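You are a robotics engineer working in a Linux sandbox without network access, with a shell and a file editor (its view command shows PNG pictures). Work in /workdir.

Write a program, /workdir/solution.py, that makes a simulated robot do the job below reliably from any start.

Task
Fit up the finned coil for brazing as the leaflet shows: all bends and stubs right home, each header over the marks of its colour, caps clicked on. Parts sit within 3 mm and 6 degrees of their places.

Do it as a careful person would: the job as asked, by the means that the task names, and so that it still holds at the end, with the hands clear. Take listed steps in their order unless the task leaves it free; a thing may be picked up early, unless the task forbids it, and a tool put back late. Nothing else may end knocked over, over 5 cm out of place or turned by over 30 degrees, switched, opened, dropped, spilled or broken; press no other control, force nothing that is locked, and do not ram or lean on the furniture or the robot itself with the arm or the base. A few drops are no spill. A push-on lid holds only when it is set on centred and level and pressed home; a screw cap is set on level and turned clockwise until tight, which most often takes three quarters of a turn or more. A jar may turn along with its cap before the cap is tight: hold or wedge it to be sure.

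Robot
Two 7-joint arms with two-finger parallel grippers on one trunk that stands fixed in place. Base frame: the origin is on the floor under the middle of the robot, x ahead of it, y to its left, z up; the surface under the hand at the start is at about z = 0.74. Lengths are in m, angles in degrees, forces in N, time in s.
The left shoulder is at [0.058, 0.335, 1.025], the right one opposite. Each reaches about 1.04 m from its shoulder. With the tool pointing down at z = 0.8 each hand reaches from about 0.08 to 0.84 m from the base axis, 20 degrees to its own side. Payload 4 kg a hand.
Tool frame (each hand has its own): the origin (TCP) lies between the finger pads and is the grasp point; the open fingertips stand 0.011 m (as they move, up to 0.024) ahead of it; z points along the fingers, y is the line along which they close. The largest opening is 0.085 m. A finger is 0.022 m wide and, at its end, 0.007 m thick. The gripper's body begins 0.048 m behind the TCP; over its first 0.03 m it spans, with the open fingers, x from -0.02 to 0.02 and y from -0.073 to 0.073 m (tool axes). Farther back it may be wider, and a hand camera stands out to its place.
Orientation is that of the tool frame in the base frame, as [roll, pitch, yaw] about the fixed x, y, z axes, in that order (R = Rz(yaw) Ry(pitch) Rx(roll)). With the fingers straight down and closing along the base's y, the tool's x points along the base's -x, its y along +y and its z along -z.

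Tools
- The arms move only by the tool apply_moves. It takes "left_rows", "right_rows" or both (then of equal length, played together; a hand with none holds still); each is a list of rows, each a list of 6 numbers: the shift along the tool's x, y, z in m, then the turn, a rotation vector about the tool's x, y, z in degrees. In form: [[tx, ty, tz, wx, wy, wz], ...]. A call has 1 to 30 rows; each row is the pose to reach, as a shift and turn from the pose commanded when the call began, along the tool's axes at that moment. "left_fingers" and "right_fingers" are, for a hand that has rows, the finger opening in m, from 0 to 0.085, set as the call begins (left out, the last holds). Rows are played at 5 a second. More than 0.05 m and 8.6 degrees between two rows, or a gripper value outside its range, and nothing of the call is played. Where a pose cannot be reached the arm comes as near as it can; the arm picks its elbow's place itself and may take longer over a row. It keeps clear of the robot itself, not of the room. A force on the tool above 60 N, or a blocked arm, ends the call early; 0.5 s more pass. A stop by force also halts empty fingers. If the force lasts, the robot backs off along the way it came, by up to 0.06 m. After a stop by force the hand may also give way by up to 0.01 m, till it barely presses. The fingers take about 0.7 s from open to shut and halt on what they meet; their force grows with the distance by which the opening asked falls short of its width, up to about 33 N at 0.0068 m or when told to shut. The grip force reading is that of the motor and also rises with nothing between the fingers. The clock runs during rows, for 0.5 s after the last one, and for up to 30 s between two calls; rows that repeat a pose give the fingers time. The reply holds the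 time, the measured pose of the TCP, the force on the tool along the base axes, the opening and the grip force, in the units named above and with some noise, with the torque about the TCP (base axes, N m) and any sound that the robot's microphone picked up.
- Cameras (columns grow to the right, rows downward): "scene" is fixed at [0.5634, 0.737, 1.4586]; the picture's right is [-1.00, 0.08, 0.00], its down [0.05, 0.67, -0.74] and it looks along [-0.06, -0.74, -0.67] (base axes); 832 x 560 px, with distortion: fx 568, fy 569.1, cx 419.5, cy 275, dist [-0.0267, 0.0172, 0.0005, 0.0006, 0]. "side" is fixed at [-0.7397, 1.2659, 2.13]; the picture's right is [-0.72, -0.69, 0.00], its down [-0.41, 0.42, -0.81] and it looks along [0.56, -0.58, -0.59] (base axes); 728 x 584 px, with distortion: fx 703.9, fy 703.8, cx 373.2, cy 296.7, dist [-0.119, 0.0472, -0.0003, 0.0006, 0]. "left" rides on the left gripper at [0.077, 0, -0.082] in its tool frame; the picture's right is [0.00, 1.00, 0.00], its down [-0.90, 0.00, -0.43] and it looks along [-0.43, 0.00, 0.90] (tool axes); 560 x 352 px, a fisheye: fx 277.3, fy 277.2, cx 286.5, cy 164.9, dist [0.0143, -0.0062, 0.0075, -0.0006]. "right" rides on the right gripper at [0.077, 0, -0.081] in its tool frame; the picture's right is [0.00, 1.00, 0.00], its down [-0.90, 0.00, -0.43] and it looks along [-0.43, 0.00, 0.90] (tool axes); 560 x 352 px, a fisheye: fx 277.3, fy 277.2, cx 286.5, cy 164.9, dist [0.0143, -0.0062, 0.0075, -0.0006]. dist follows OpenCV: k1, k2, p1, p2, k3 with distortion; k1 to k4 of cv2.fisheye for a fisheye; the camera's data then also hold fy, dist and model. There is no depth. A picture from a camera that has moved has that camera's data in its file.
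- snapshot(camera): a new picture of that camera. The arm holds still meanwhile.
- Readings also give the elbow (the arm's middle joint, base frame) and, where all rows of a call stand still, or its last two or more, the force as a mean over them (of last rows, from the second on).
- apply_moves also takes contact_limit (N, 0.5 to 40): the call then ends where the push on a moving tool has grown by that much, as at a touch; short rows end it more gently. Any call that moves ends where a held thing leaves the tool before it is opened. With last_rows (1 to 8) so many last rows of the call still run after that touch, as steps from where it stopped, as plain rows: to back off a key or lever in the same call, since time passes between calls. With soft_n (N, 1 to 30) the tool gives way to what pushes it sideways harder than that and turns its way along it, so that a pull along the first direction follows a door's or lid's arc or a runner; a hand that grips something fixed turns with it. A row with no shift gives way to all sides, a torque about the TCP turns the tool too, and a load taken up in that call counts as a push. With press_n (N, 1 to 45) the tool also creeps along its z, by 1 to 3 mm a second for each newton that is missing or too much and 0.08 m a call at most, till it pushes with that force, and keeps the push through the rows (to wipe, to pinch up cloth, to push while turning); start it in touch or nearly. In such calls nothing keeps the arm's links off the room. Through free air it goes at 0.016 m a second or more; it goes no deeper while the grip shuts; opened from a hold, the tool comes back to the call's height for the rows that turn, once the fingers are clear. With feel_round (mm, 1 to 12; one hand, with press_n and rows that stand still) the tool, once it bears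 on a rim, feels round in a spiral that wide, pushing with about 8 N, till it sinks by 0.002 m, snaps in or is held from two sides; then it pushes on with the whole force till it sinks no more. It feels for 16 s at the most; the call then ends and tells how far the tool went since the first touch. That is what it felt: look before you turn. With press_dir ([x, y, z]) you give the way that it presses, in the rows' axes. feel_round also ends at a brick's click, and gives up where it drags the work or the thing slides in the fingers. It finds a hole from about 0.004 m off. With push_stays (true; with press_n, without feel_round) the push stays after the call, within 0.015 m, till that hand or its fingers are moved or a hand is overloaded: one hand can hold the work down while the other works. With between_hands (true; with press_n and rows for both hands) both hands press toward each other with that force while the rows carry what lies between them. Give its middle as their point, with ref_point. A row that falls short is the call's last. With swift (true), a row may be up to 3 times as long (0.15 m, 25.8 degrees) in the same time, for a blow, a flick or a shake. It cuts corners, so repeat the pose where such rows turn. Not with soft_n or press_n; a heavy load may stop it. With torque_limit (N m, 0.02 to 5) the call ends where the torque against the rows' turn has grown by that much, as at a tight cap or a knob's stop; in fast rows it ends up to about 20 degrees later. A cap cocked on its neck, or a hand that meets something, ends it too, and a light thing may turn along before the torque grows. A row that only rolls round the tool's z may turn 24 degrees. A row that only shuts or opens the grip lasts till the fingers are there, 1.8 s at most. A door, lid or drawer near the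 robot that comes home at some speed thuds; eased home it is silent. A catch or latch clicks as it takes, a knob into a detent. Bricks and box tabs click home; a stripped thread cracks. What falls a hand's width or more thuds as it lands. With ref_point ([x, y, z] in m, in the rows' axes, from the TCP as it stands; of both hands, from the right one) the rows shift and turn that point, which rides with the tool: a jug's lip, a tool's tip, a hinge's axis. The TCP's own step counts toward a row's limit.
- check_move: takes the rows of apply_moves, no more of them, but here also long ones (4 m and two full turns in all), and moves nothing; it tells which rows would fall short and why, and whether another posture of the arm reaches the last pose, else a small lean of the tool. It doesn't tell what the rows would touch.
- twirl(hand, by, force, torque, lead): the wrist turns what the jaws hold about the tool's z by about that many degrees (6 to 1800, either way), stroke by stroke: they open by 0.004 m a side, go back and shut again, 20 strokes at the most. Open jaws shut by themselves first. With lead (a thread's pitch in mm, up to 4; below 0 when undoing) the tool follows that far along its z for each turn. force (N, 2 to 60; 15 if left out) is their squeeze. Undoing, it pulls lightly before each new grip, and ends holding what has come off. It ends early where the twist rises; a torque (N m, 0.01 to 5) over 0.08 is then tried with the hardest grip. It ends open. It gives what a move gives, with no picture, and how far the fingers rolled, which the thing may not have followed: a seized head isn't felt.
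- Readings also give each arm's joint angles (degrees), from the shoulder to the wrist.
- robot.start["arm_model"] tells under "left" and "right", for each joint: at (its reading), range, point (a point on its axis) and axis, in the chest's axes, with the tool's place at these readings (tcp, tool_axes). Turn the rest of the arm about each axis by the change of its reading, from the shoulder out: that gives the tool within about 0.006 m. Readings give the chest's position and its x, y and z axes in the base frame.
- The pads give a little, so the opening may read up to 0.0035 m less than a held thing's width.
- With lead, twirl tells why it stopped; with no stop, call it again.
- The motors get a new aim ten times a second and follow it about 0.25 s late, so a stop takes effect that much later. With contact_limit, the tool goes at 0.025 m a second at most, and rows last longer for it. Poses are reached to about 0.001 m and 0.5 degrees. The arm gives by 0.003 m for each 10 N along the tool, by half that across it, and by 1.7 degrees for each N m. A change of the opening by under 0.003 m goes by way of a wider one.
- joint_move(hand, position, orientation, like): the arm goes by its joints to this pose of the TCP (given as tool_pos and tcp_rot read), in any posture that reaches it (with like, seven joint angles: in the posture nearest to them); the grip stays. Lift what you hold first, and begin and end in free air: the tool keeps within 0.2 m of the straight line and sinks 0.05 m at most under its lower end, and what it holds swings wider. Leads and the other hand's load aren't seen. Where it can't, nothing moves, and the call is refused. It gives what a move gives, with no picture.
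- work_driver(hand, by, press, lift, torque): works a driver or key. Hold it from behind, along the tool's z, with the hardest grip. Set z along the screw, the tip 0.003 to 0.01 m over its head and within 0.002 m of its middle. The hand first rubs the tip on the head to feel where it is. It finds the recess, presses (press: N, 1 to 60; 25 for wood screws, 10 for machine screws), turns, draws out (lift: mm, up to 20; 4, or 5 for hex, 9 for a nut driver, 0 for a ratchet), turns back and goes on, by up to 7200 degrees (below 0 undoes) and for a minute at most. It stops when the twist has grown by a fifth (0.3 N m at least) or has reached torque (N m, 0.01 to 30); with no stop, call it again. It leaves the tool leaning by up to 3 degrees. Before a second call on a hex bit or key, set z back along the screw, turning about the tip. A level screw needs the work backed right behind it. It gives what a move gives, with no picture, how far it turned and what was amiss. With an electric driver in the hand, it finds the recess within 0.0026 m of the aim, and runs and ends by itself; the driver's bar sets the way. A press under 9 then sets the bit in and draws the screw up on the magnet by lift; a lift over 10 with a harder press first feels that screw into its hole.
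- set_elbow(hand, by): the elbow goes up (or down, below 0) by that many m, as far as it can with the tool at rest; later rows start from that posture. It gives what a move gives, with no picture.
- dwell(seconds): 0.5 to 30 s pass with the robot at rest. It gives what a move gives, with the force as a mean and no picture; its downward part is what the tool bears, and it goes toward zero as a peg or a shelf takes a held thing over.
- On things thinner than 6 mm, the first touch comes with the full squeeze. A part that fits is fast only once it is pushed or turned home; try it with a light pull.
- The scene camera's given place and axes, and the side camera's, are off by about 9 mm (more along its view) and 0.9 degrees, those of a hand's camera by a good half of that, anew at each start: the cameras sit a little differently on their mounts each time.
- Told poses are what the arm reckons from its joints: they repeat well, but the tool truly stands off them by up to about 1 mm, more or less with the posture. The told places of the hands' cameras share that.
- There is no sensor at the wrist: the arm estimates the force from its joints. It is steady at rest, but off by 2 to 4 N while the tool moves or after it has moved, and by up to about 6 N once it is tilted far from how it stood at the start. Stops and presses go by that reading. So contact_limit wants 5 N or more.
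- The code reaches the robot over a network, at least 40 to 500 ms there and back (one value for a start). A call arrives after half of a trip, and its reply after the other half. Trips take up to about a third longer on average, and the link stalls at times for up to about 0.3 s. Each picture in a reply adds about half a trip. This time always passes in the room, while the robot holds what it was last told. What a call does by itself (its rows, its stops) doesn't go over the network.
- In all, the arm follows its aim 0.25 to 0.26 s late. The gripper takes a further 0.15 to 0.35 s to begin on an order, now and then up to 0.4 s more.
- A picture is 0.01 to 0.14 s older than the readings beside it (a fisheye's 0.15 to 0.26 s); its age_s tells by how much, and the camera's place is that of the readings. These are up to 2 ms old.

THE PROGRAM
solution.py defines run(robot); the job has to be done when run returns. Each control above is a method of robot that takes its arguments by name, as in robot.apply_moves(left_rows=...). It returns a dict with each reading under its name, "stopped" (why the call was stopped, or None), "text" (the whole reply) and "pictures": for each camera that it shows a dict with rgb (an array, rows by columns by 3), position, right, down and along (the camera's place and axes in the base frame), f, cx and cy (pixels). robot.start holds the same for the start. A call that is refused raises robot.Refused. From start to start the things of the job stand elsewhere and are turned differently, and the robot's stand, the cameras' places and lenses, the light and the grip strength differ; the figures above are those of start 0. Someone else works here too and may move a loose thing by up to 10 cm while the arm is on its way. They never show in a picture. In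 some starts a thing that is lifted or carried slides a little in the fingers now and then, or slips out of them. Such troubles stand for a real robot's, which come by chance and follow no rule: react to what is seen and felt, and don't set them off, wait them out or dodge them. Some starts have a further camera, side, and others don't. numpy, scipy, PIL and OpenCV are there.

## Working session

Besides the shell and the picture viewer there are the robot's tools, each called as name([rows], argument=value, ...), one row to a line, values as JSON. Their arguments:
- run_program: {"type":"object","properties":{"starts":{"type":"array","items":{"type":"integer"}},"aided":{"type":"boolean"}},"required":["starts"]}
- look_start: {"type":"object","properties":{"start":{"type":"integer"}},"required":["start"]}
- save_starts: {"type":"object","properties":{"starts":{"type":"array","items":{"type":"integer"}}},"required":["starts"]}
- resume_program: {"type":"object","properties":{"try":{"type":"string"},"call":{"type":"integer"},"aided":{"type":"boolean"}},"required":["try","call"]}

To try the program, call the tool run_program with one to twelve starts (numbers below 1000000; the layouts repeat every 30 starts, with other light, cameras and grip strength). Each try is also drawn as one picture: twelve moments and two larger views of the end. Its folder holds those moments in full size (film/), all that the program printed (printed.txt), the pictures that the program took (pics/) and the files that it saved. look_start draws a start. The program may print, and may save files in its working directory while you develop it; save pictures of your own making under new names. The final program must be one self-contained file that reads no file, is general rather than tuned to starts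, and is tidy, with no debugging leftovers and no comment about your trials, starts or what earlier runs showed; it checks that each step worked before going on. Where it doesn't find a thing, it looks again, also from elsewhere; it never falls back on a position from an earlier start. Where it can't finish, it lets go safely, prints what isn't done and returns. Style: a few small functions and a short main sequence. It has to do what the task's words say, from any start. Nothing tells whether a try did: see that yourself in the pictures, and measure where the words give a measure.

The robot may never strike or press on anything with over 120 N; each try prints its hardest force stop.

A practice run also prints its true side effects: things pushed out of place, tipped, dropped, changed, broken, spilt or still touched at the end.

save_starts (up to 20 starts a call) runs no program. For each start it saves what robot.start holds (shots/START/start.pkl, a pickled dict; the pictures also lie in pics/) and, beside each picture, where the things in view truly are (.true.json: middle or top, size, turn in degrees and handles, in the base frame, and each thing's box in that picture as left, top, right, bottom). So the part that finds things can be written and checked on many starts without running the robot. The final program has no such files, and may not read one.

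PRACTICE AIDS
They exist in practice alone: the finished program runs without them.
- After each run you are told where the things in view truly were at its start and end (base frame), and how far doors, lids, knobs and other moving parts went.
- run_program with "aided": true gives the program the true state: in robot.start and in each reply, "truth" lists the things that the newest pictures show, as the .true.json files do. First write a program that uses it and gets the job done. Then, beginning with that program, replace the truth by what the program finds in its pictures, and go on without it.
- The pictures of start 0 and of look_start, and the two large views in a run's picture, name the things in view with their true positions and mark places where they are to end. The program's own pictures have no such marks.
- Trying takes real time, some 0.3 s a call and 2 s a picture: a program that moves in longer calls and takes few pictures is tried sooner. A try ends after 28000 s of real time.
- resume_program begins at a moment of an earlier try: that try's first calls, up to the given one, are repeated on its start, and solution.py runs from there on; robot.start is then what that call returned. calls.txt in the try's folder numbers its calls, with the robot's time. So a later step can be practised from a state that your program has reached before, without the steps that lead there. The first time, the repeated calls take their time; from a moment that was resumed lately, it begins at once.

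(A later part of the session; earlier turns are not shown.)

View /workdir/tmp/b.png

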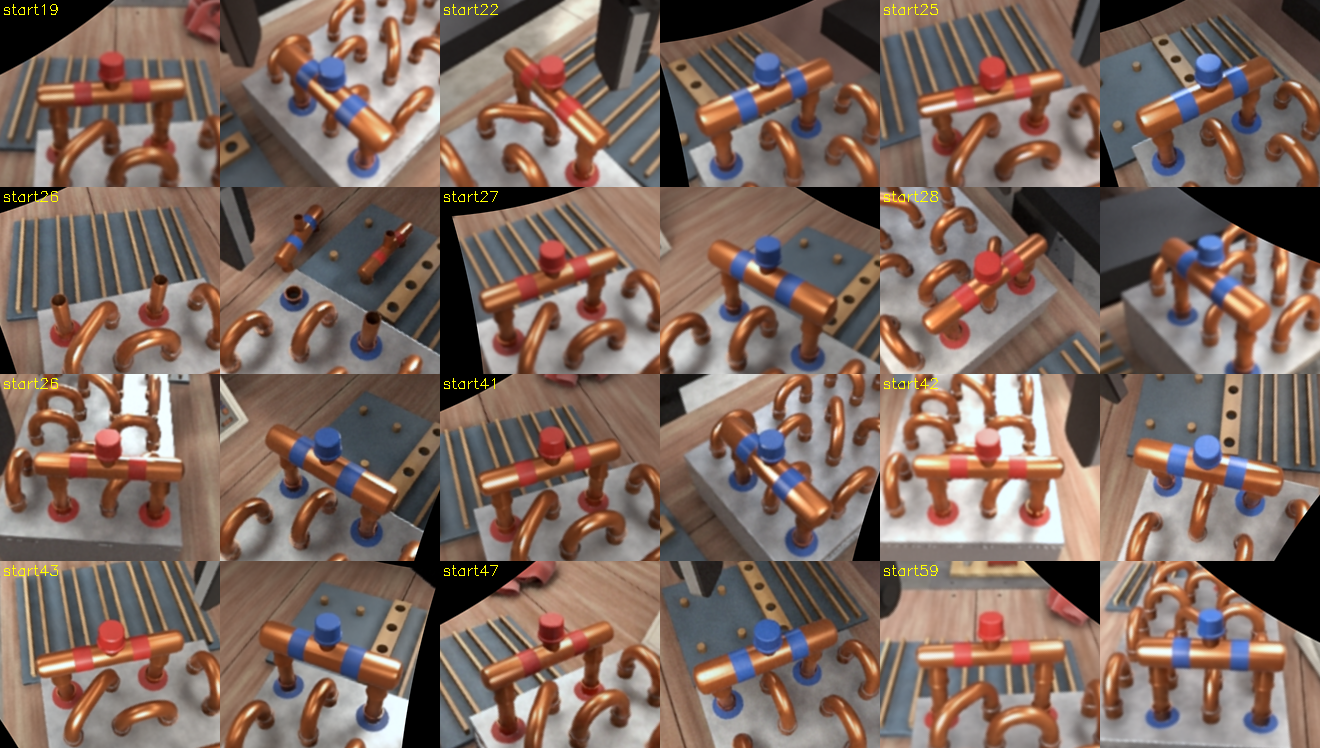

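View /workdir/tmp/a.png

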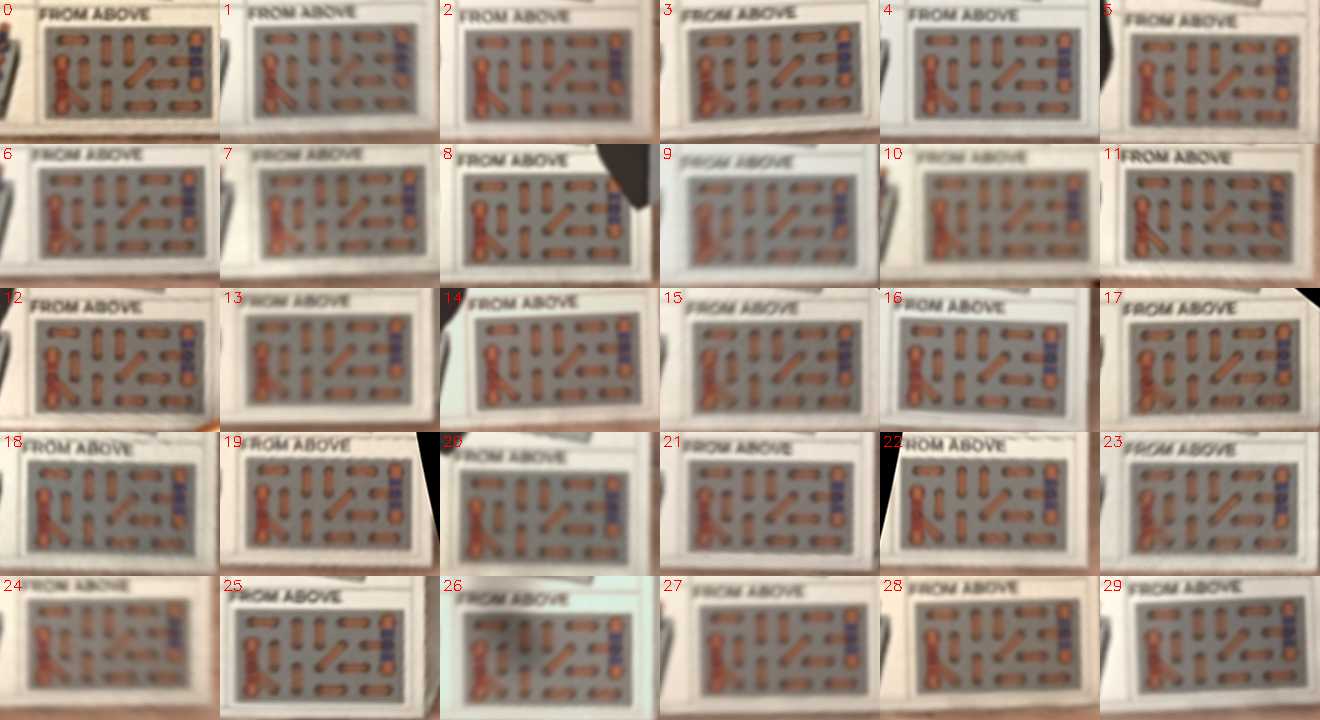

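```bash
cd /workdir && wc -l src/*.py solution.py && ls runs | tail -20
```

```text
   111 src/a_geo.py
   248 src/b_shapes.py
   195 src/c_view.py
   153 src/d_find.py
   155 src/e_arm.py
    79 src/f_plan.py
   297 src/g_job.py
    69 src/z_dev.py
  1307 solution.py
  2614 total
018_start6
018_start7
019_start19
019_start20
019_start22
019_start23
019_start24
019_start25
020_start19
020_start22
020_start25
020_start26
020_start27
020_start28
021_start26
021_start41
021_start42
021_start43
021_start47
021_start59
```

```bash
cd /workdir && cat src/a_geo.py src/b_shapes.py src/c_view.py
```

```text
"""Fits up a finned coil for brazing: return bends, stubs, headers and caps, as its leaflet shows.

Poses are 4 x 4 matrices in the base frame, lengths in m, angles in degrees.
"""
import collections
import contextlib
import copy
import functools
import itertools

import cv2
import numpy as np
from scipy import ndimage
from scipy.sparse.csgraph import dijkstra
from scipy.spatial import cKDTree
from scipy.spatial.transform import Rotation

BENCH, TRAY, RACK = 0.74, 0.749, 0.762
UP = np.array([0.0, 0.0, 1.0])
COPPER, RED, BLUE, PALE, SLATE = COLOURS = range(5)


class Trouble(Exception):
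    """Something isn't as expected; place is where to look."""

    def __init__(self, message, place=None):
        super().__init__(message)
        self.place = place


# ---------------------------------------------------------------- geometry

def unit(v):
    return v / (np.linalg.norm(v, axis=-1, keepdims=True) + 1e-12)


def bearing(v):
    return np.degrees(np.arctan2(v[1], v[0]))


def frame(position=(0, 0, 0), axes=np.eye(3)):
    pose = np.eye(4)
    pose[:3, :3], pose[:3, 3] = axes, position
    return pose


def turn(axes, angles):
    return frame(axes=Rotation.from_euler(axes, angles, degrees=True).as_matrix())


def twist(x):
    """The pose of a shift and a rotation vector (radians)."""
    return frame(x[:3], cv2.Rodrigues(x[3:6])[0])


def untwist(pose):
    return np.r_[pose[:3, 3], Rotation.from_matrix(pose[:3, :3]).as_rotvec()]


def nudged(pose, x):
    """The pose shifted, and turned about its own origin, along the base axes."""
    return frame(pose[:3, 3] + x[:3], twist(x)[:3, :3] @ pose[:3, :3])


def raised(pose, height):
    return frame(height * UP) @ pose


def carry(pose, points):
    return points @ np.swapaxes(pose[..., :3, :3], -1, -2) + pose[..., None, :3, 3]


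def lattice(*axes):
    return np.stack(np.meshgrid(*axes, indexing='ij'), -1).reshape(-1, len(axes))


def fill(low, high, step):
    return lattice(*[np.linspace(a, b, int(np.ceil((b - a) / step)) + 1) for a, b in zip(low, high)])


def shell(low, high, step):
    """Points on the faces of a box, or round a flat one."""
    points = fill(low, high, step)
    return points[(((points == low) | (points == high)) & np.less(low, high)).any(1)]


def ring(axis, count):
    first = unit(np.cross(axis, [0.3, 0.9, 0.1]))
    angle = np.linspace(0, 2 * np.pi, count, endpoint=False)[:, None]
    return np.cos(angle) * first + np.sin(angle) * np.cross(axis, first)


def first_met(eye, points, tubes):
    """The first tube (two ends and a radius) that the ray through each point meets; -1 where it meets none."""
    ray, along = unit(points - eye), unit(tubes[:, 3:6] - tubes[:, :3])
    length, offset = np.linalg.norm(tubes[:, 3:6] - tubes[:, :3], axis=1), eye - tubes[:, :3]
    start, slope = (offset * along).sum(1), ray @ along.T + 1e-9
    a, b = 1 - slope ** 2 + 1e-9, ray @ offset.T - slope * start
    square = b * b - a * ((offset ** 2).sum(1) - start ** 2 - tubes[:, 6] ** 2)
    root = np.sqrt(np.maximum(square, 0))
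    ends = (-start - 0.0003) / slope, (length + 0.0003 - start) / slope
    near, far = np.maximum((-b - root) / a, np.minimum(*ends)), np.minimum((-b + root) / a, np.maximum(*ends))
    near[(square < 0) | (near > far) | (far < 0)] = np.inf
    return np.where(np.isfinite(near.min(1)), near.argmin(1), -1)


def behind_box(eye, points, pose, low, high):
    """Whether a box hides each point from the eye."""
    start, ray = (eye - pose[:3, 3]) @ pose[:3, :3], pose[:3, :3].T @ (points - eye).T + 1e-9
    a, b = (low - start)[:, None] / ray, (high - start)[:, None] / ray
    return np.maximum(np.minimum(a, b).max(0), 0) < np.minimum(np.maximum(a, b).min(0), 1)


# ---------------------------------------------------------------- the hand and the things of the job

DOWN = turn('y', 180)
GAP = 0.016
SOCKET_DEPTH, STUB_LENGTH, CAP_HEIGHT = 0.014, 0.062, 0.0167


def fingertip(opening):
    """How far the fingertips stand ahead of the TCP."""
    return np.interp(opening, (0, 0.025, 0.04, 0.065, 0.085), (0.024, 0.0235, 0.022, 0.018, 0.011))


def gripper_boxes(opening):
    """Boxes (low corner, high corner) in the tool frame that enclose the hand."""
    inner, tip = opening / 2, fingertip(opening)
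    finger = [((-0.011, inner, tip - 0.02), (0.011, inner + 0.009, tip)),
              ((-0.011, inner, tip - 0.043), (0.011, inner + 0.014, tip - 0.02)),
              ((-0.017, inner, tip - 0.07), (0.017, inner + 0.034, tip - 0.04))]
    mirrored = [((a[0], -b[1], a[2]), (b[0], -a[1], b[2])) for a, b in finger]
    body = [((-0.02, -0.066 - inner / 4, -0.1), (0.02, 0.066 + inner / 4, -0.05)),
            ((-0.056, -0.04, -0.135), (0.04, 0.04, -0.085)),
            ((0.04, -0.018, -0.135), (0.101, 0.018, -0.083)),
            ((-0.047, -0.047, -0.19), (0.087, 0.047, -0.135)),
            ((-0.05, -0.05, -0.36), (0.05, 0.05, -0.19))]
    return np.array(finger + mirrored + body)


@functools.lru_cache(None)
def gripper_points(opening, fingers_only=False):
    boxes = gripper_boxes(opening)[:6 if fingers_only else None]
    return np.vstack([shell(low, high, 0.012 if high[2] > -0.04 else 0.022) for low, high in boxes])


def weighed(points, colour, weight):
    return np.c_[points, np.full(len(points), colour), np.full(len(points), weight / len(points))]


class Shape:
    """Pipes (path, radius, colour), sampled as the cameras and the fingers meet them."""

    def __init__(self, *pipes):
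        tubes, curves, skin = [], [], []
        for path, radius, colour in pipes:
            path = np.array(path, float)
            for a, b in zip(path, path[1:]):
                count = max(1, round(np.linalg.norm(b - a) / 0.003))
                middles = [a + (b - a) * (i + 0.5) / count for i in range(count)]
                tubes.append([*a, *b, radius, colour])
                curves += [[*p, *unit(b - a), radius, colour] for p in middles]
                skin += [p + r * ring(unit(b - a), 12) for p in [a, *middles, b] for r in (radius, radius / 2)]
            for end, inner in ((path[0], path[1]), (path[-1], path[-2])):
                axis = unit(end - inner)
                curves += [[*(end + radius * e), *np.cross(axis, e), 0, colour] for e in ring(axis, 18)]
        self.pipes, self.tubes, self.skin = pipes, np.array(tubes), np.vstack(skin)
        self.curves = np.array([curve for curve in curves if curve[7] != PALE])
        self.cores = self.curves[self.curves[:, 6] > 0]

    def tubes_at(self, pose):
        return np.c_[carry(pose, self.tubes[:, :3]), carry(pose, self.tubes[:, 3:6]), self.tubes[:, 6:]]

    def distance(self, points):
        """How far each point, given in the shape's own frame, lies outside it."""
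        start, span = self.tubes[:, :3], self.tubes[:, 3:6] - self.tubes[:, :3]
        length = np.linalg.norm(span, axis=1)
        offset = points[..., None, :] - start
        along = (offset * unit(span)).sum(-1)
        across = np.sqrt(np.maximum((offset ** 2).sum(-1) - along ** 2, 0)) - self.tubes[:, 6]
        beyond = abs(along - length / 2) - length / 2
        return (np.hypot(np.maximum(across, 0), np.maximum(beyond, 0)) + np.minimum(np.maximum(across, beyond), 0)).min(-1)

    def gap(self, pose, other):
        """How far, at the most, it stands out of itself from one pose to the other."""
        return self.distance(carry(np.linalg.inv(pose) @ other, self.skin)).max()

    def template(self):
        """Points (x, y, z, colour, weight) that should show its colours and, weighed down, that should not."""
        cores = self.cores[::2]
        around = fill(self.skin.min(0) - 0.009, self.skin.max(0) + 0.009, 0.0035)
        around = around[abs(self.distance(around) - 0.008) < 0.001]
        around = around[np.linspace(0, len(around) - 1, 48).astype(int)]
        colours = np.unique(cores[:, 7])
        inside = [np.vstack([c[:3] + 0.5 * c[6] * ring(c[3:6], 3) for c in cores if c[7] == colour]) for colour in colours]
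        return np.vstack([weighed(around, colours[0], -0.8)] + [weighed(*pair, 1 / len(colours)) for pair in zip(inside, colours)])


class Kind(Shape):
    """A kind of part. Its origin is under its middle, as it is fitted; rise is that origin's height over the socket rims.

    grasps are (tool pose in the part's frame, width, cost), twins the turns that leave it looking the same,
    and leans the angles about its x at which it may rest.
    """

    def __init__(self, name, pipes, rise, grasps, twins, leans):
        super().__init__(*pipes)
        self.name, self.rise, self.twins, self.leans = name, rise, np.array(twins), leans
        self.colour, self.grasps, cores = pipes[0][2], self.usable(grasps), self.cores[:, :3]
        self.heart = cores[np.linalg.norm(cores - cores.mean(0), axis=1).argmin()]
        self.size = np.linalg.norm(self.skin - self.heart, axis=1).max()

    def usable(self, grasps, way=np.zeros((1, 3))):
        """The grasps in which the open fingers stay clear of the part, also when shifted along the way."""
        fingers = [carry(grasp, gripper_points(round(width + GAP, 3), True)) for grasp, width, _ in grasps]
        return [grasp for grasp, points in zip(grasps, fingers) if self.distance(points[:, None] + way).min() > 0.0015]

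    def tumbles(self):
        """Ways to lie, with every side up in turn."""
        ways = []
        for angles in itertools.product(range(0, 360, 15), (*self.leans, *range(0, 181, 15))):
            way = turn('zx', angles)
            if all(((way @ self.twins)[:, 2] @ other[2]).max() < 0.93 for other in ways):
                ways.append(way)
        return ways

    def steadied(self, pose):
        """The pose, tilted about the heart into the nearest of its leans."""
        ups = np.vstack([(turn('x', lean) @ self.twins)[:, 2, :3] for lean in self.leans])
        tilt = np.cross(pose[2, :3], ups[(ups @ pose[2, :3]).argmax()])
        return pose @ twist(np.r_[self.heart, -unit(tilt) * np.arcsin(min(np.linalg.norm(tilt), 1))]) @ frame(-self.heart)

    def lowered(self, pose, floor):
        """The pose as it is turned, set on a floor with its heart over the origin."""
        pose = frame(axes=pose[:3, :3]) @ frame(-self.heart)
        return raised(pose, floor - carry(pose, self.skin)[:, 2].min())

    def rests(self, spots):
        """Poses in which it could rest on these spots of the bench."""
        return [frame((*spot, 0)) @ self.lowered(turn('xz', (lean, yaw)), BENCH)
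                for spot in spots for lean in self.leans for yaw in range(0, 360, 45)]


def pinches(point, closing, width, depths, leans=range(-45, 46, 15), cost=0.0):
    """Grasps round a point of a part that close along its x, y or z and lean about that line.

    The fingertips go each of the depths past the point.
    """
    axes = {'x': turn('z', 90), 'y': np.eye(4), 'z': turn('x', 90)}[closing]
    return [(frame(point) @ axes @ turn('y', lean) @ DOWN @ frame((depth - fingertip(width)) * UP),
             width, cost + min(lean ** 2 / 900, 3) + 1.5 * i) for lean in leans for i, depth in enumerate(depths)]


HALF_TURNS = [turn('z', 0), turn('z', 180)]
SPINS = [turn('z', angle) for angle in range(0, 360, 15)]


def bend(name, half):
    arc = [(half - 0.025 + 0.025 * np.cos(a), 0, 0.021 + 0.025 * np.sin(a)) for a in np.linspace(0, np.pi / 2, 6)]
    side = [(half, 0, 0.0165)] + arc
    pipes = [(side + [(-x, y, z) for x, y, z in side[::-1] if x > 1e-6], 0.008, COPPER)]
    grasps = pinches((0, 0, 0.046), 'y', 0.016, (0.017, 0.011))
    for x in (-half, half):
        pipes += [([(x, 0, 0), (x, 0, 0.014)], 0.008, COPPER), ([(x, 0, 0.014), (x, 0, 0.0165)], 0.0095, PALE)]
        grasps += pinches((x, 0, 0.013), 'x', 0.016, (-0.002,), (-48, 48), 3) + pinches((x, 0, 0.012), 'x', 0.016, (0.006,), (-90, 90))
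    return Kind(name, pipes, -SOCKET_DEPTH, grasps, HALF_TURNS, (0, 90))


def stub():
    grasps = pinches((0, 0, 0.052), 'y', 0.016, (0.018, 0.011))
    for height in (0.05, 0.04, 0.03):
        grasps += pinches((0, 0, height), 'y', 0.016, (-0.002,), (-45, 45), 3) + pinches((0, 0, height), 'y', 0.016, (0.006,), (-90, 90))
    twins = SPINS + [spin @ frame(STUB_LENGTH * UP) @ turn('y', 180) for spin in SPINS]
    return Kind('stub', [([(0, 0, 0), STUB_LENGTH * UP], 0.008, COPPER)], -SOCKET_DEPTH, grasps, twins, (0, 90))


def header_and_cap(word, colour, radius):
    axis, top, rise = radius + 0.017, 2 * radius + 0.041, STUB_LENGTH - 2 * SOCKET_DEPTH
    stops = (-0.0645, -0.0335, -0.0175, 0.0175, 0.0335, 0.0645)
    pipes = [([(a, 0, axis), (b, 0, axis)], radius, colour if i % 2 else COPPER) for i, (a, b) in enumerate(zip(stops, stops[1:]))]
    pipes += [([(x, 0, 0), (x, 0, 0.02)], 0.0095, COPPER) for x in (-0.05, 0.05)]
    pipes += [([(0, 0, top - 0.027), (0, 0, top)], 0.008, COPPER)]
    grasps = (pinches((0, 0, axis), 'y', 2 * radius, (0.009,))
              + pinches((0, 0, top - 0.009), 'x', 0.016, (0.003, -0.002), (-90, -45, -30, 30, 45, 90), 3))
    for x in (-0.024, 0.024):
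        grasps += pinches((x, 0, axis), 'z', 2 * radius, (0.008,), (-30, 0, 30, 150, 180, -150), 2)
    header = Kind(f'{word} header', pipes, rise, grasps, HALF_TURNS, (0, 85, 99))
    pipes = [([(0, 0, 0), (0, 0, 0.003)], 0.0114, colour), ([(0, 0, 0.003), (0, 0, CAP_HEIGHT)], 0.0103, colour)]
    grasps = (pinches((0, 0, 0.008), 'y', 0.022, (0.007, 0.004, 0.001, -0.002))
              + pinches((0, 0, 0.008), 'y', 0.022, (0.001, -0.002), (-135, 135), 3) + pinches((0, 0, 0.008), 'y', 0.022, (0.006, 0.002), (-90, 90)))
    return header, Kind(f'{word} cap', pipes, rise + top - SOCKET_DEPTH, grasps, SPINS, (0, 90, 180))


LONG, SHORT, STUB = bend('long bend', 0.025 * np.sqrt(2)), bend('short bend', 0.025), stub()
RED_HEADER, RED_CAP = header_and_cap('red', RED, 0.011)
BLUE_HEADER, BLUE_CAP = header_and_cap('blue', BLUE, 0.014)
KINDS = (RED_HEADER, BLUE_HEADER, LONG, SHORT, STUB, RED_CAP, BLUE_CAP)

# The coil's frame lies in the middle of its socket rims; columns count along x from the red end, rows along y.
PLATE, RIMS = BENCH + 0.0905, BENCH + 0.104
COIL_BOX = np.array([-0.186, -0.103, BENCH - RIMS]), np.array([0.186, 0.103, PLATE - RIMS])
RED_MARKS, BLUE_MARKS = ((0, 0), (0, 2)), ((6, 1), (6, 3))


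def socket(column, row):
    return np.array([(column - 3) * 0.05, (row - 1.5) * 0.05, 0.0])


SOCKET_PLACES = np.array([socket(*place) for place in lattice(range(7), range(4))])
SOCKETS = Shape(*[([p + (PLATE - RIMS) * UP, p], 0.0095, COPPER) for p in SOCKET_PLACES])
COIL_TOP = np.r_[fill((*COIL_BOX[0][:2], PLATE - RIMS), COIL_BOX[1], 0.0014), SOCKETS.skin]
TRAY_HALF = np.array([0.152, 0.102, 0])
# The racks on each tray (middle and half size): rails, the block for the stubs, and pegs.
TRAY_RACKS = ([(x + side, 0, 0.0025, 0.097) for x in (-0.123, -0.066) for side in (-0.0113, 0.0113)] + [(-0.006, 0, 0.015, 0.095)]
              + [(x, y, 0.006, 0.006) for x in (0.056, 0.124) for y in (-0.05, 0.05)],
              [(x + side, 0, 0.0025, 0.097) for x in (-0.123, -0.062, 0, 0.062, 0.123) for side in (-0.0113, 0.0113)])
LEAFLET_BOX = np.array([0, -0.212, 0]), np.array([0.002, 0.212, 0.305])
LEAFLET_LEAN = turn('y', 30)
LEAFLET_ROOM = np.r_[fill((-0.01, -0.225, -0.01), (-0.01, 0.225, 0.315), 0.002), fill((-0.01, -0.225, 0.315), (0.15, 0.225, 0.315), 0.002)]


class Part:
    """A part at some pose. seat is the seat that it fills; sure tells that the pose needs no closer look."""

    def __init__(self, kind, pose, seat=None, sure=False):
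        self.kind, self.pose, self.seat, self.sure = kind, pose, seat, sure

    @property
    def heart(self):
        return carry(self.pose, self.kind.heart)[0]

    def covers(self, other):
        """Whether it is in the way of lifting the other."""
        way = carry(other.pose, other.kind.cores[:, :3]) + np.arange(0.02, 0.07, 0.005)[:, None, None] * UP
        return other is not self and self.kind.distance(carry(np.linalg.inv(self.pose), way)).min() < 0.002


def seat(kind, first, second):
    """A part as it is to end, in the coil's frame, over two sockets."""
    a, b = socket(*first), socket(*second)
    return Part(kind, frame((a + b) / 2 + kind.rise * UP) @ turn('z', bearing(b - a)))


# The leaflet's steps, in its order.
SEATS = [seat(LONG, (0, 1), (1, 0)), seat(LONG, (3, 1), (4, 2)),
         seat(SHORT, (0, 3), (1, 3)), seat(SHORT, (1, 1), (1, 2)), seat(SHORT, (2, 2), (2, 3)),
         seat(SHORT, (2, 0), (2, 1)), seat(SHORT, (3, 0), (4, 0)),
         seat(SHORT, (3, 2), (3, 3)), seat(SHORT, (4, 3), (5, 3)), seat(SHORT, (5, 2), (6, 2)),
         seat(SHORT, (4, 1), (5, 1)), seat(SHORT, (5, 0), (6, 0)),
         *[seat(STUB, mark, mark) for mark in RED_MARKS + BLUE_MARKS],
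         seat(RED_HEADER, *RED_MARKS), seat(BLUE_HEADER, *BLUE_MARKS), seat(RED_CAP, *RED_MARKS), seat(BLUE_CAP, *BLUE_MARKS)]


@functools.lru_cache(2)
def assembly(*seats):
    """The sockets with these seats filled, as one shape."""
    return Shape(*SOCKETS.pipes, *[(carry(seat.pose, np.array(path)), *rest) for seat in seats for path, *rest in seat.kind.pipes])


# ---------------------------------------------------------------- seeing

def ramp(value, low, high):
    return np.clip((value - low) / (high - low), 0, 1)


class View:
    """A picture of a hand camera, with what each pixel's colour says. mount and gain are that camera's corrections."""

    def __init__(self, picture, hand, opening, mount, gain):
        self.lens, self.hand, self.opening, self.mount, self.gain = picture, hand, opening, mount, gain
        self.told = frame(picture['position'], np.c_[picture['right'], picture['down'], picture['along']])
        self.boxes, self.tubes = [], np.zeros((0, 8))
        self.develop()

    def develop(self):
        rgb = cv2.GaussianBlur(self.lens['rgb'] * np.float32(self.gain), (0, 0), 0.7)
        red, green, blue = cv2.split(np.log(rgb + 4))
        warm, yellow = red - green, green - blue
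        paints = np.dstack([ramp(warm, 0.32, 0.42) * ramp(yellow - 0.5 * warm, -0.06, 0.02),
                            ramp(warm, 0.45, 0.65) * ramp(yellow - 0.35 * warm, 0.05, -0.05),
                            ramp(-warm - yellow, 0.4, 0.65)])
        pale, slate = ramp(abs(warm), 0.2, 0.12) * ramp(green, 4.0, 4.6), ramp(-warm - yellow, 0.03, 0.13)
        self.colours = np.uint8(255 * np.dstack([cv2.morphologyEx(paints, cv2.MORPH_CLOSE, np.ones((5, 5))), pale, slate]))
        self.rgb = cv2.convertScaleAbs(rgb)
        row, column = np.ogrid[4:warm.shape[0] - 4, 4:warm.shape[1] - 4]
        self.clear = np.pad(np.uint8(np.hypot(column - self.lens['cx'], row - self.lens['cy']) < self.lens['f']), 4)
        for low, high in gripper_boxes(self.opening)[:7]:
            corners = self.pixels(carry(self.hand, fill(np.maximum(low, (-1, -1, -0.06)) - 0.001, high + 0.001, 0.02)))
            cv2.fillConvexPoly(self.clear, cv2.convexHull(corners.astype(np.int32)), 0)

    @property
    def camera(self):
        return self.told @ twist(self.mount)

    def pixels(self, points):
        camera, lens = self.camera, self.lens
        x, y, z = np.float32(camera[:3, :3].T @ (points.reshape(-1, 3) - camera[:3, 3]).T)
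        radius = np.sqrt(x * x + y * y) + 1e-9
        angle = np.arctan2(radius, z)
        scale = angle * np.polyval(np.float32([*lens['dist'][::-1], 1]), np.minimum(angle, 1.3) ** 2) / radius
        return np.float32(np.c_[lens['f'] * x * scale + lens['cx'], lens['fy'] * y * scale + lens['cy']]).reshape(*points.shape[:-1], 2)

    def past(self, boxes=(), parts=()):
        """The same view, blind behind boxes (pose, low, high) and where parts show."""
        view = copy.copy(self)
        view.boxes, view.clear = [*self.boxes, *boxes], self.clear.copy()
        for part in parts:
            ends = carry(part.pose, part.kind.tubes[:, :6].reshape(-1, 3)).reshape(-1, 2, 3)
            widths = 2 * part.kind.tubes[:, 6] * self.lens['f'] / np.linalg.norm(ends - self.camera[:3, 3], axis=2).min(1)
            for (a, b), width in zip(self.pixels(ends).round().astype(int).tolist(), widths):
                cv2.line(view.clear, a, b, 0, int(min(width, 200)) + 3)
        return view

    def among(self, shape, pose):
        """The same view, knowing of a shape that may stand before or behind what is sought."""
        view = copy.copy(self)
        view.tubes = shape.tubes_at(pose)
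        return view

    def sees(self, points):
        """Which points are in plain sight, and the pixels of those."""
        column, row = np.int32(self.pixels(points).T + 0.5)
        seen = self.clear[row.clip(0, self.clear.shape[0] - 1), column.clip(0, self.clear.shape[1] - 1)] > 0
        for box in self.boxes:
            seen[seen] = ~behind_box(self.camera[:3, 3], points[seen], *box)
        return seen, (row[seen], column[seen])


def evidence(views, points):
    """For each point and colour, how well the views that see it agree on that colour, from 0 to 1."""
    total, count = np.zeros((len(points), len(COLOURS)), np.float32), np.zeros((len(points), 1), np.float32)
    for view in views:
        x, y = view.camera[:2, 3]
        near = np.flatnonzero((points[:, 0] - x) ** 2 + (points[:, 1] - y) ** 2 < 0.5 ** 2)
        seen, pixels = view.sees(points[near])
        total[near[seen]] += view.colours[pixels]
        count[near[seen]] += 1
    return (total / 255 / (count + 0.5)) ** 2


class Field:
    """The evidence of some views on a grid, in hundredths."""

    def __init__(self, views, low, high, step):
        self.axes = [np.arange(a, b + step / 2, step) for a, b in zip(low, high)]
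        self.low, self.step = np.array(low), step
        self.values = np.zeros((*map(len, self.axes), len(COLOURS)), np.uint8)
        self.renew(views, low[:2], np.inf)

    def renew(self, views, spot, reach):
        """Takes the evidence round a spot anew."""
        x, y = (np.flatnonzero(abs(axis - middle) < reach) for axis, middle in zip(self.axes, spot))
        for strip in np.array_split(y, len(x) * len(y) * len(self.axes[2]) // 30000 + 1):
            points = lattice(self.axes[0][x], self.axes[1][strip], self.axes[2])
            self.values[np.ix_(x, strip)] = 100 * evidence(views, points).reshape(len(x), len(strip), len(self.axes[2]), len(COLOURS))

    def spots(self, colour, count):
        """Up to so many places of the grid, where the colour is clearest."""
        values = self.values[..., colour]
        return np.argwhere(values >= max(30, np.sort(values, None)[-count:][0])) * self.step + self.low

    def match(self, template, poses, spots):
        """The template's scores, for each of the poses shifted to each of the spots."""
        cells = np.int64(np.round(carry(poses, template[:, :3]) / self.step))
        margin = abs(cells).max((0, 1))
        values = np.pad(self.values, np.r_[margin, 0][:, None])
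        bases = (np.int64((spots - self.low) / self.step + 0.5) + margin) @ values.strides[:3]
        offsets = cells @ values.strides[:3] + np.int64(template[:, 3])
        return np.array([np.float32(template[:, 4] / 100) @ values.take(row[:, None] + bases) for row in offsets])

    def locate(self, name, template, yaws, spots, least, lean=np.eye(4)):
        """The pose in which the template matches best."""
        poses = np.array([turn('z', yaw) @ lean for yaw in yaws])
        scores = self.match(template, poses, spots)
        if scores.max() < least:
            raise Trouble(f'the {name} is not in sight')
        pose, spot = np.unravel_index(scores.argmax(), scores.shape)
        return frame(spots[spot]) @ poses[pose]

    def patches(self, colour, least):
        """The places of a flat grid round which much of the colour shows, compared with the best place."""
        share = ndimage.uniform_filter(self.values[..., colour], (round(0.15 / self.step),) * 2 + (1,), float)
        return np.argwhere(share >= least * share.max()) * self.step + self.low


# For copper, red and blue: the mix of log colours that shows the tint, and how high it goes in plain light.
HUES, FULL_TINTS = np.float32([[1, -0.5, -0.5], [1, -1, 0], [-0.7, 0, 0.7]]), np.float32([1.2, 0.8, 0.55])


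def outline(view, shape, pose, reach):
    """Points of the shape's outline in a view: their places, normals per pixel, and where and how clearly an edge lies."""
    eye, curves = view.camera[:3, 3], shape.curves
    curves = np.c_[carry(pose, curves[:, :3]), curves[:, 3:6] @ pose[:3, :3].T, curves[:, 6:]]
    end_on = curves[(abs((curves[:, 3:6] * unit(curves[:, :3] - eye)).sum(1)) > 0.99) & (curves[:, 6] > 0)]
    curves = np.vstack([curves] + [[*c[:3], *across, *c[6:]] for c in end_on for across in ring(c[3:6], 12)[:6]])
    normal = np.cross(curves[:, 3:6], unit(curves[:, :3] - eye))
    keep = np.tile(np.linalg.norm(normal, axis=1) > 0.25, 2)
    normal, curves = np.r_[unit(normal), -unit(normal)], np.r_[curves, curves]
    points, colour = curves[:, :3] + normal * curves[:, 6:7], curves[:, 7].astype(int)
    tubes = np.r_[shape.tubes_at(pose), view.tubes]
    keep &= view.sees(np.r_[points + 0.002 * normal, points - 0.002 * normal])[0].reshape(2, -1).all(0)
    for gap in (0.0005, 0.0015, -0.001):
        met = first_met(eye, (points + gap * normal)[keep], tubes)
        seen = np.r_[tubes[:, 7], -1][met]
        keep[keep] = (seen == colour[keep]) & (met < len(shape.tubes)) if gap < 0 else (seen != colour[keep]) & (seen != RED)
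    points, normal, colour = points[keep], normal[keep], colour[keep]
    if not len(points):
        return points, normal, np.zeros(0), np.zeros(0)
    pixel = np.linalg.norm(points - eye, axis=1)[:, None] / view.lens['f']
    steps = np.arange(-int(2 * reach) - 5, int(2 * reach) + 6) / 2
    lines = view.pixels(points[:, None] + (normal * pixel)[:, None] * steps[:, None])
    rgb = np.float32(cv2.remap(view.rgb, lines, None, cv2.INTER_LINEAR, borderMode=cv2.BORDER_REPLICATE))
    tint = (np.log(rgb + 4) @ HUES[colour, :, None])[..., 0]
    drop = np.clip(np.minimum(tint[:, :-10], FULL_TINTS[colour, None]) - tint[:, 10:], 0, 0.4)
    score = drop * (np.linalg.norm(np.sqrt(rgb[:, 4:-6]) - np.sqrt(rgb[:, 6:-4]), axis=2)
                    + 5 * np.maximum(tint[:, 4:-6] - tint[:, 6:-4], 0))
    line, peak = np.arange(len(points)), np.clip(score.argmax(1), 1, score.shape[1] - 2)
    before, top, after = (score[line, peak + i] for i in (-1, 0, 1))
    offset = steps[5:-5][peak] + np.clip(0.25 * (before - after) / np.minimum(before - 2 * top + after, -1e-9), -0.5, 0.5)
    return points, normal / pixel, offset, ramp(drop[line, peak], 0.08, 0.28) * (top >= np.maximum(before, after))


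def robust_step(slopes, offsets, weights, spread, moved, scale):
    """The step that best explains the offsets, with a prior of that spread about a start that it has moved from."""
    step, prior = np.zeros(len(spread)), np.diag(np.asarray(spread, float) ** -2)
    for _ in range(4):
        weighed = slopes.T * (0.3 * weights / (1 + ((offsets - slopes @ step) / scale) ** 2))
        step = np.linalg.solve(weighed @ slopes + prior, weighed @ offsets - prior @ moved)
    return step


def fit(views, shape, pose, spread, reaches=(7, 5, 3, 3), mounts=()):
    """Moves the shape (and any given camera mounts) until its outline lies on the pictures' edges.

    Returns the pose and the share of the outline that was found there; just under a half where none of it is in sight.
    """
    spread = np.r_[spread, np.tile([0.005] * 3 + [0.01] * 3, len(mounts)), 0.5]
    moved = np.r_[np.zeros(6), *mounts, 0]
    for reach in reaches:
        found = [outline(view, shape, pose, reach) for view in views]
        slopes = []
        for view, (points, normal, _, _) in zip(views, found):
            axes, eye = view.camera[:3, :3], view.camera[:3, 3]
            by_mount = -np.c_[normal @ axes, np.cross(points - eye, normal) @ axes]
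            slopes.append(np.hstack([normal, np.cross(points - pose[:3, 3], normal),
                                     *[by_mount * (mount is view.mount) for mount in mounts], np.ones((len(points), 1))]))
        offsets, weights = (np.concatenate([f[i] for f in found]) for i in (2, 3))
        step = robust_step(np.vstack(slopes), offsets, weights, spread, moved, reach / 4)
        pose, moved = nudged(pose, step), moved + np.r_[step[:-1], 0]
        for i, mount in enumerate(mounts):
            mount += step[6 * i + 6:6 * i + 12]
    return pose, (weights @ (abs(offsets - np.vstack(slopes) @ step) < 1.2) + 4.7) / (len(weights) + 10)
```

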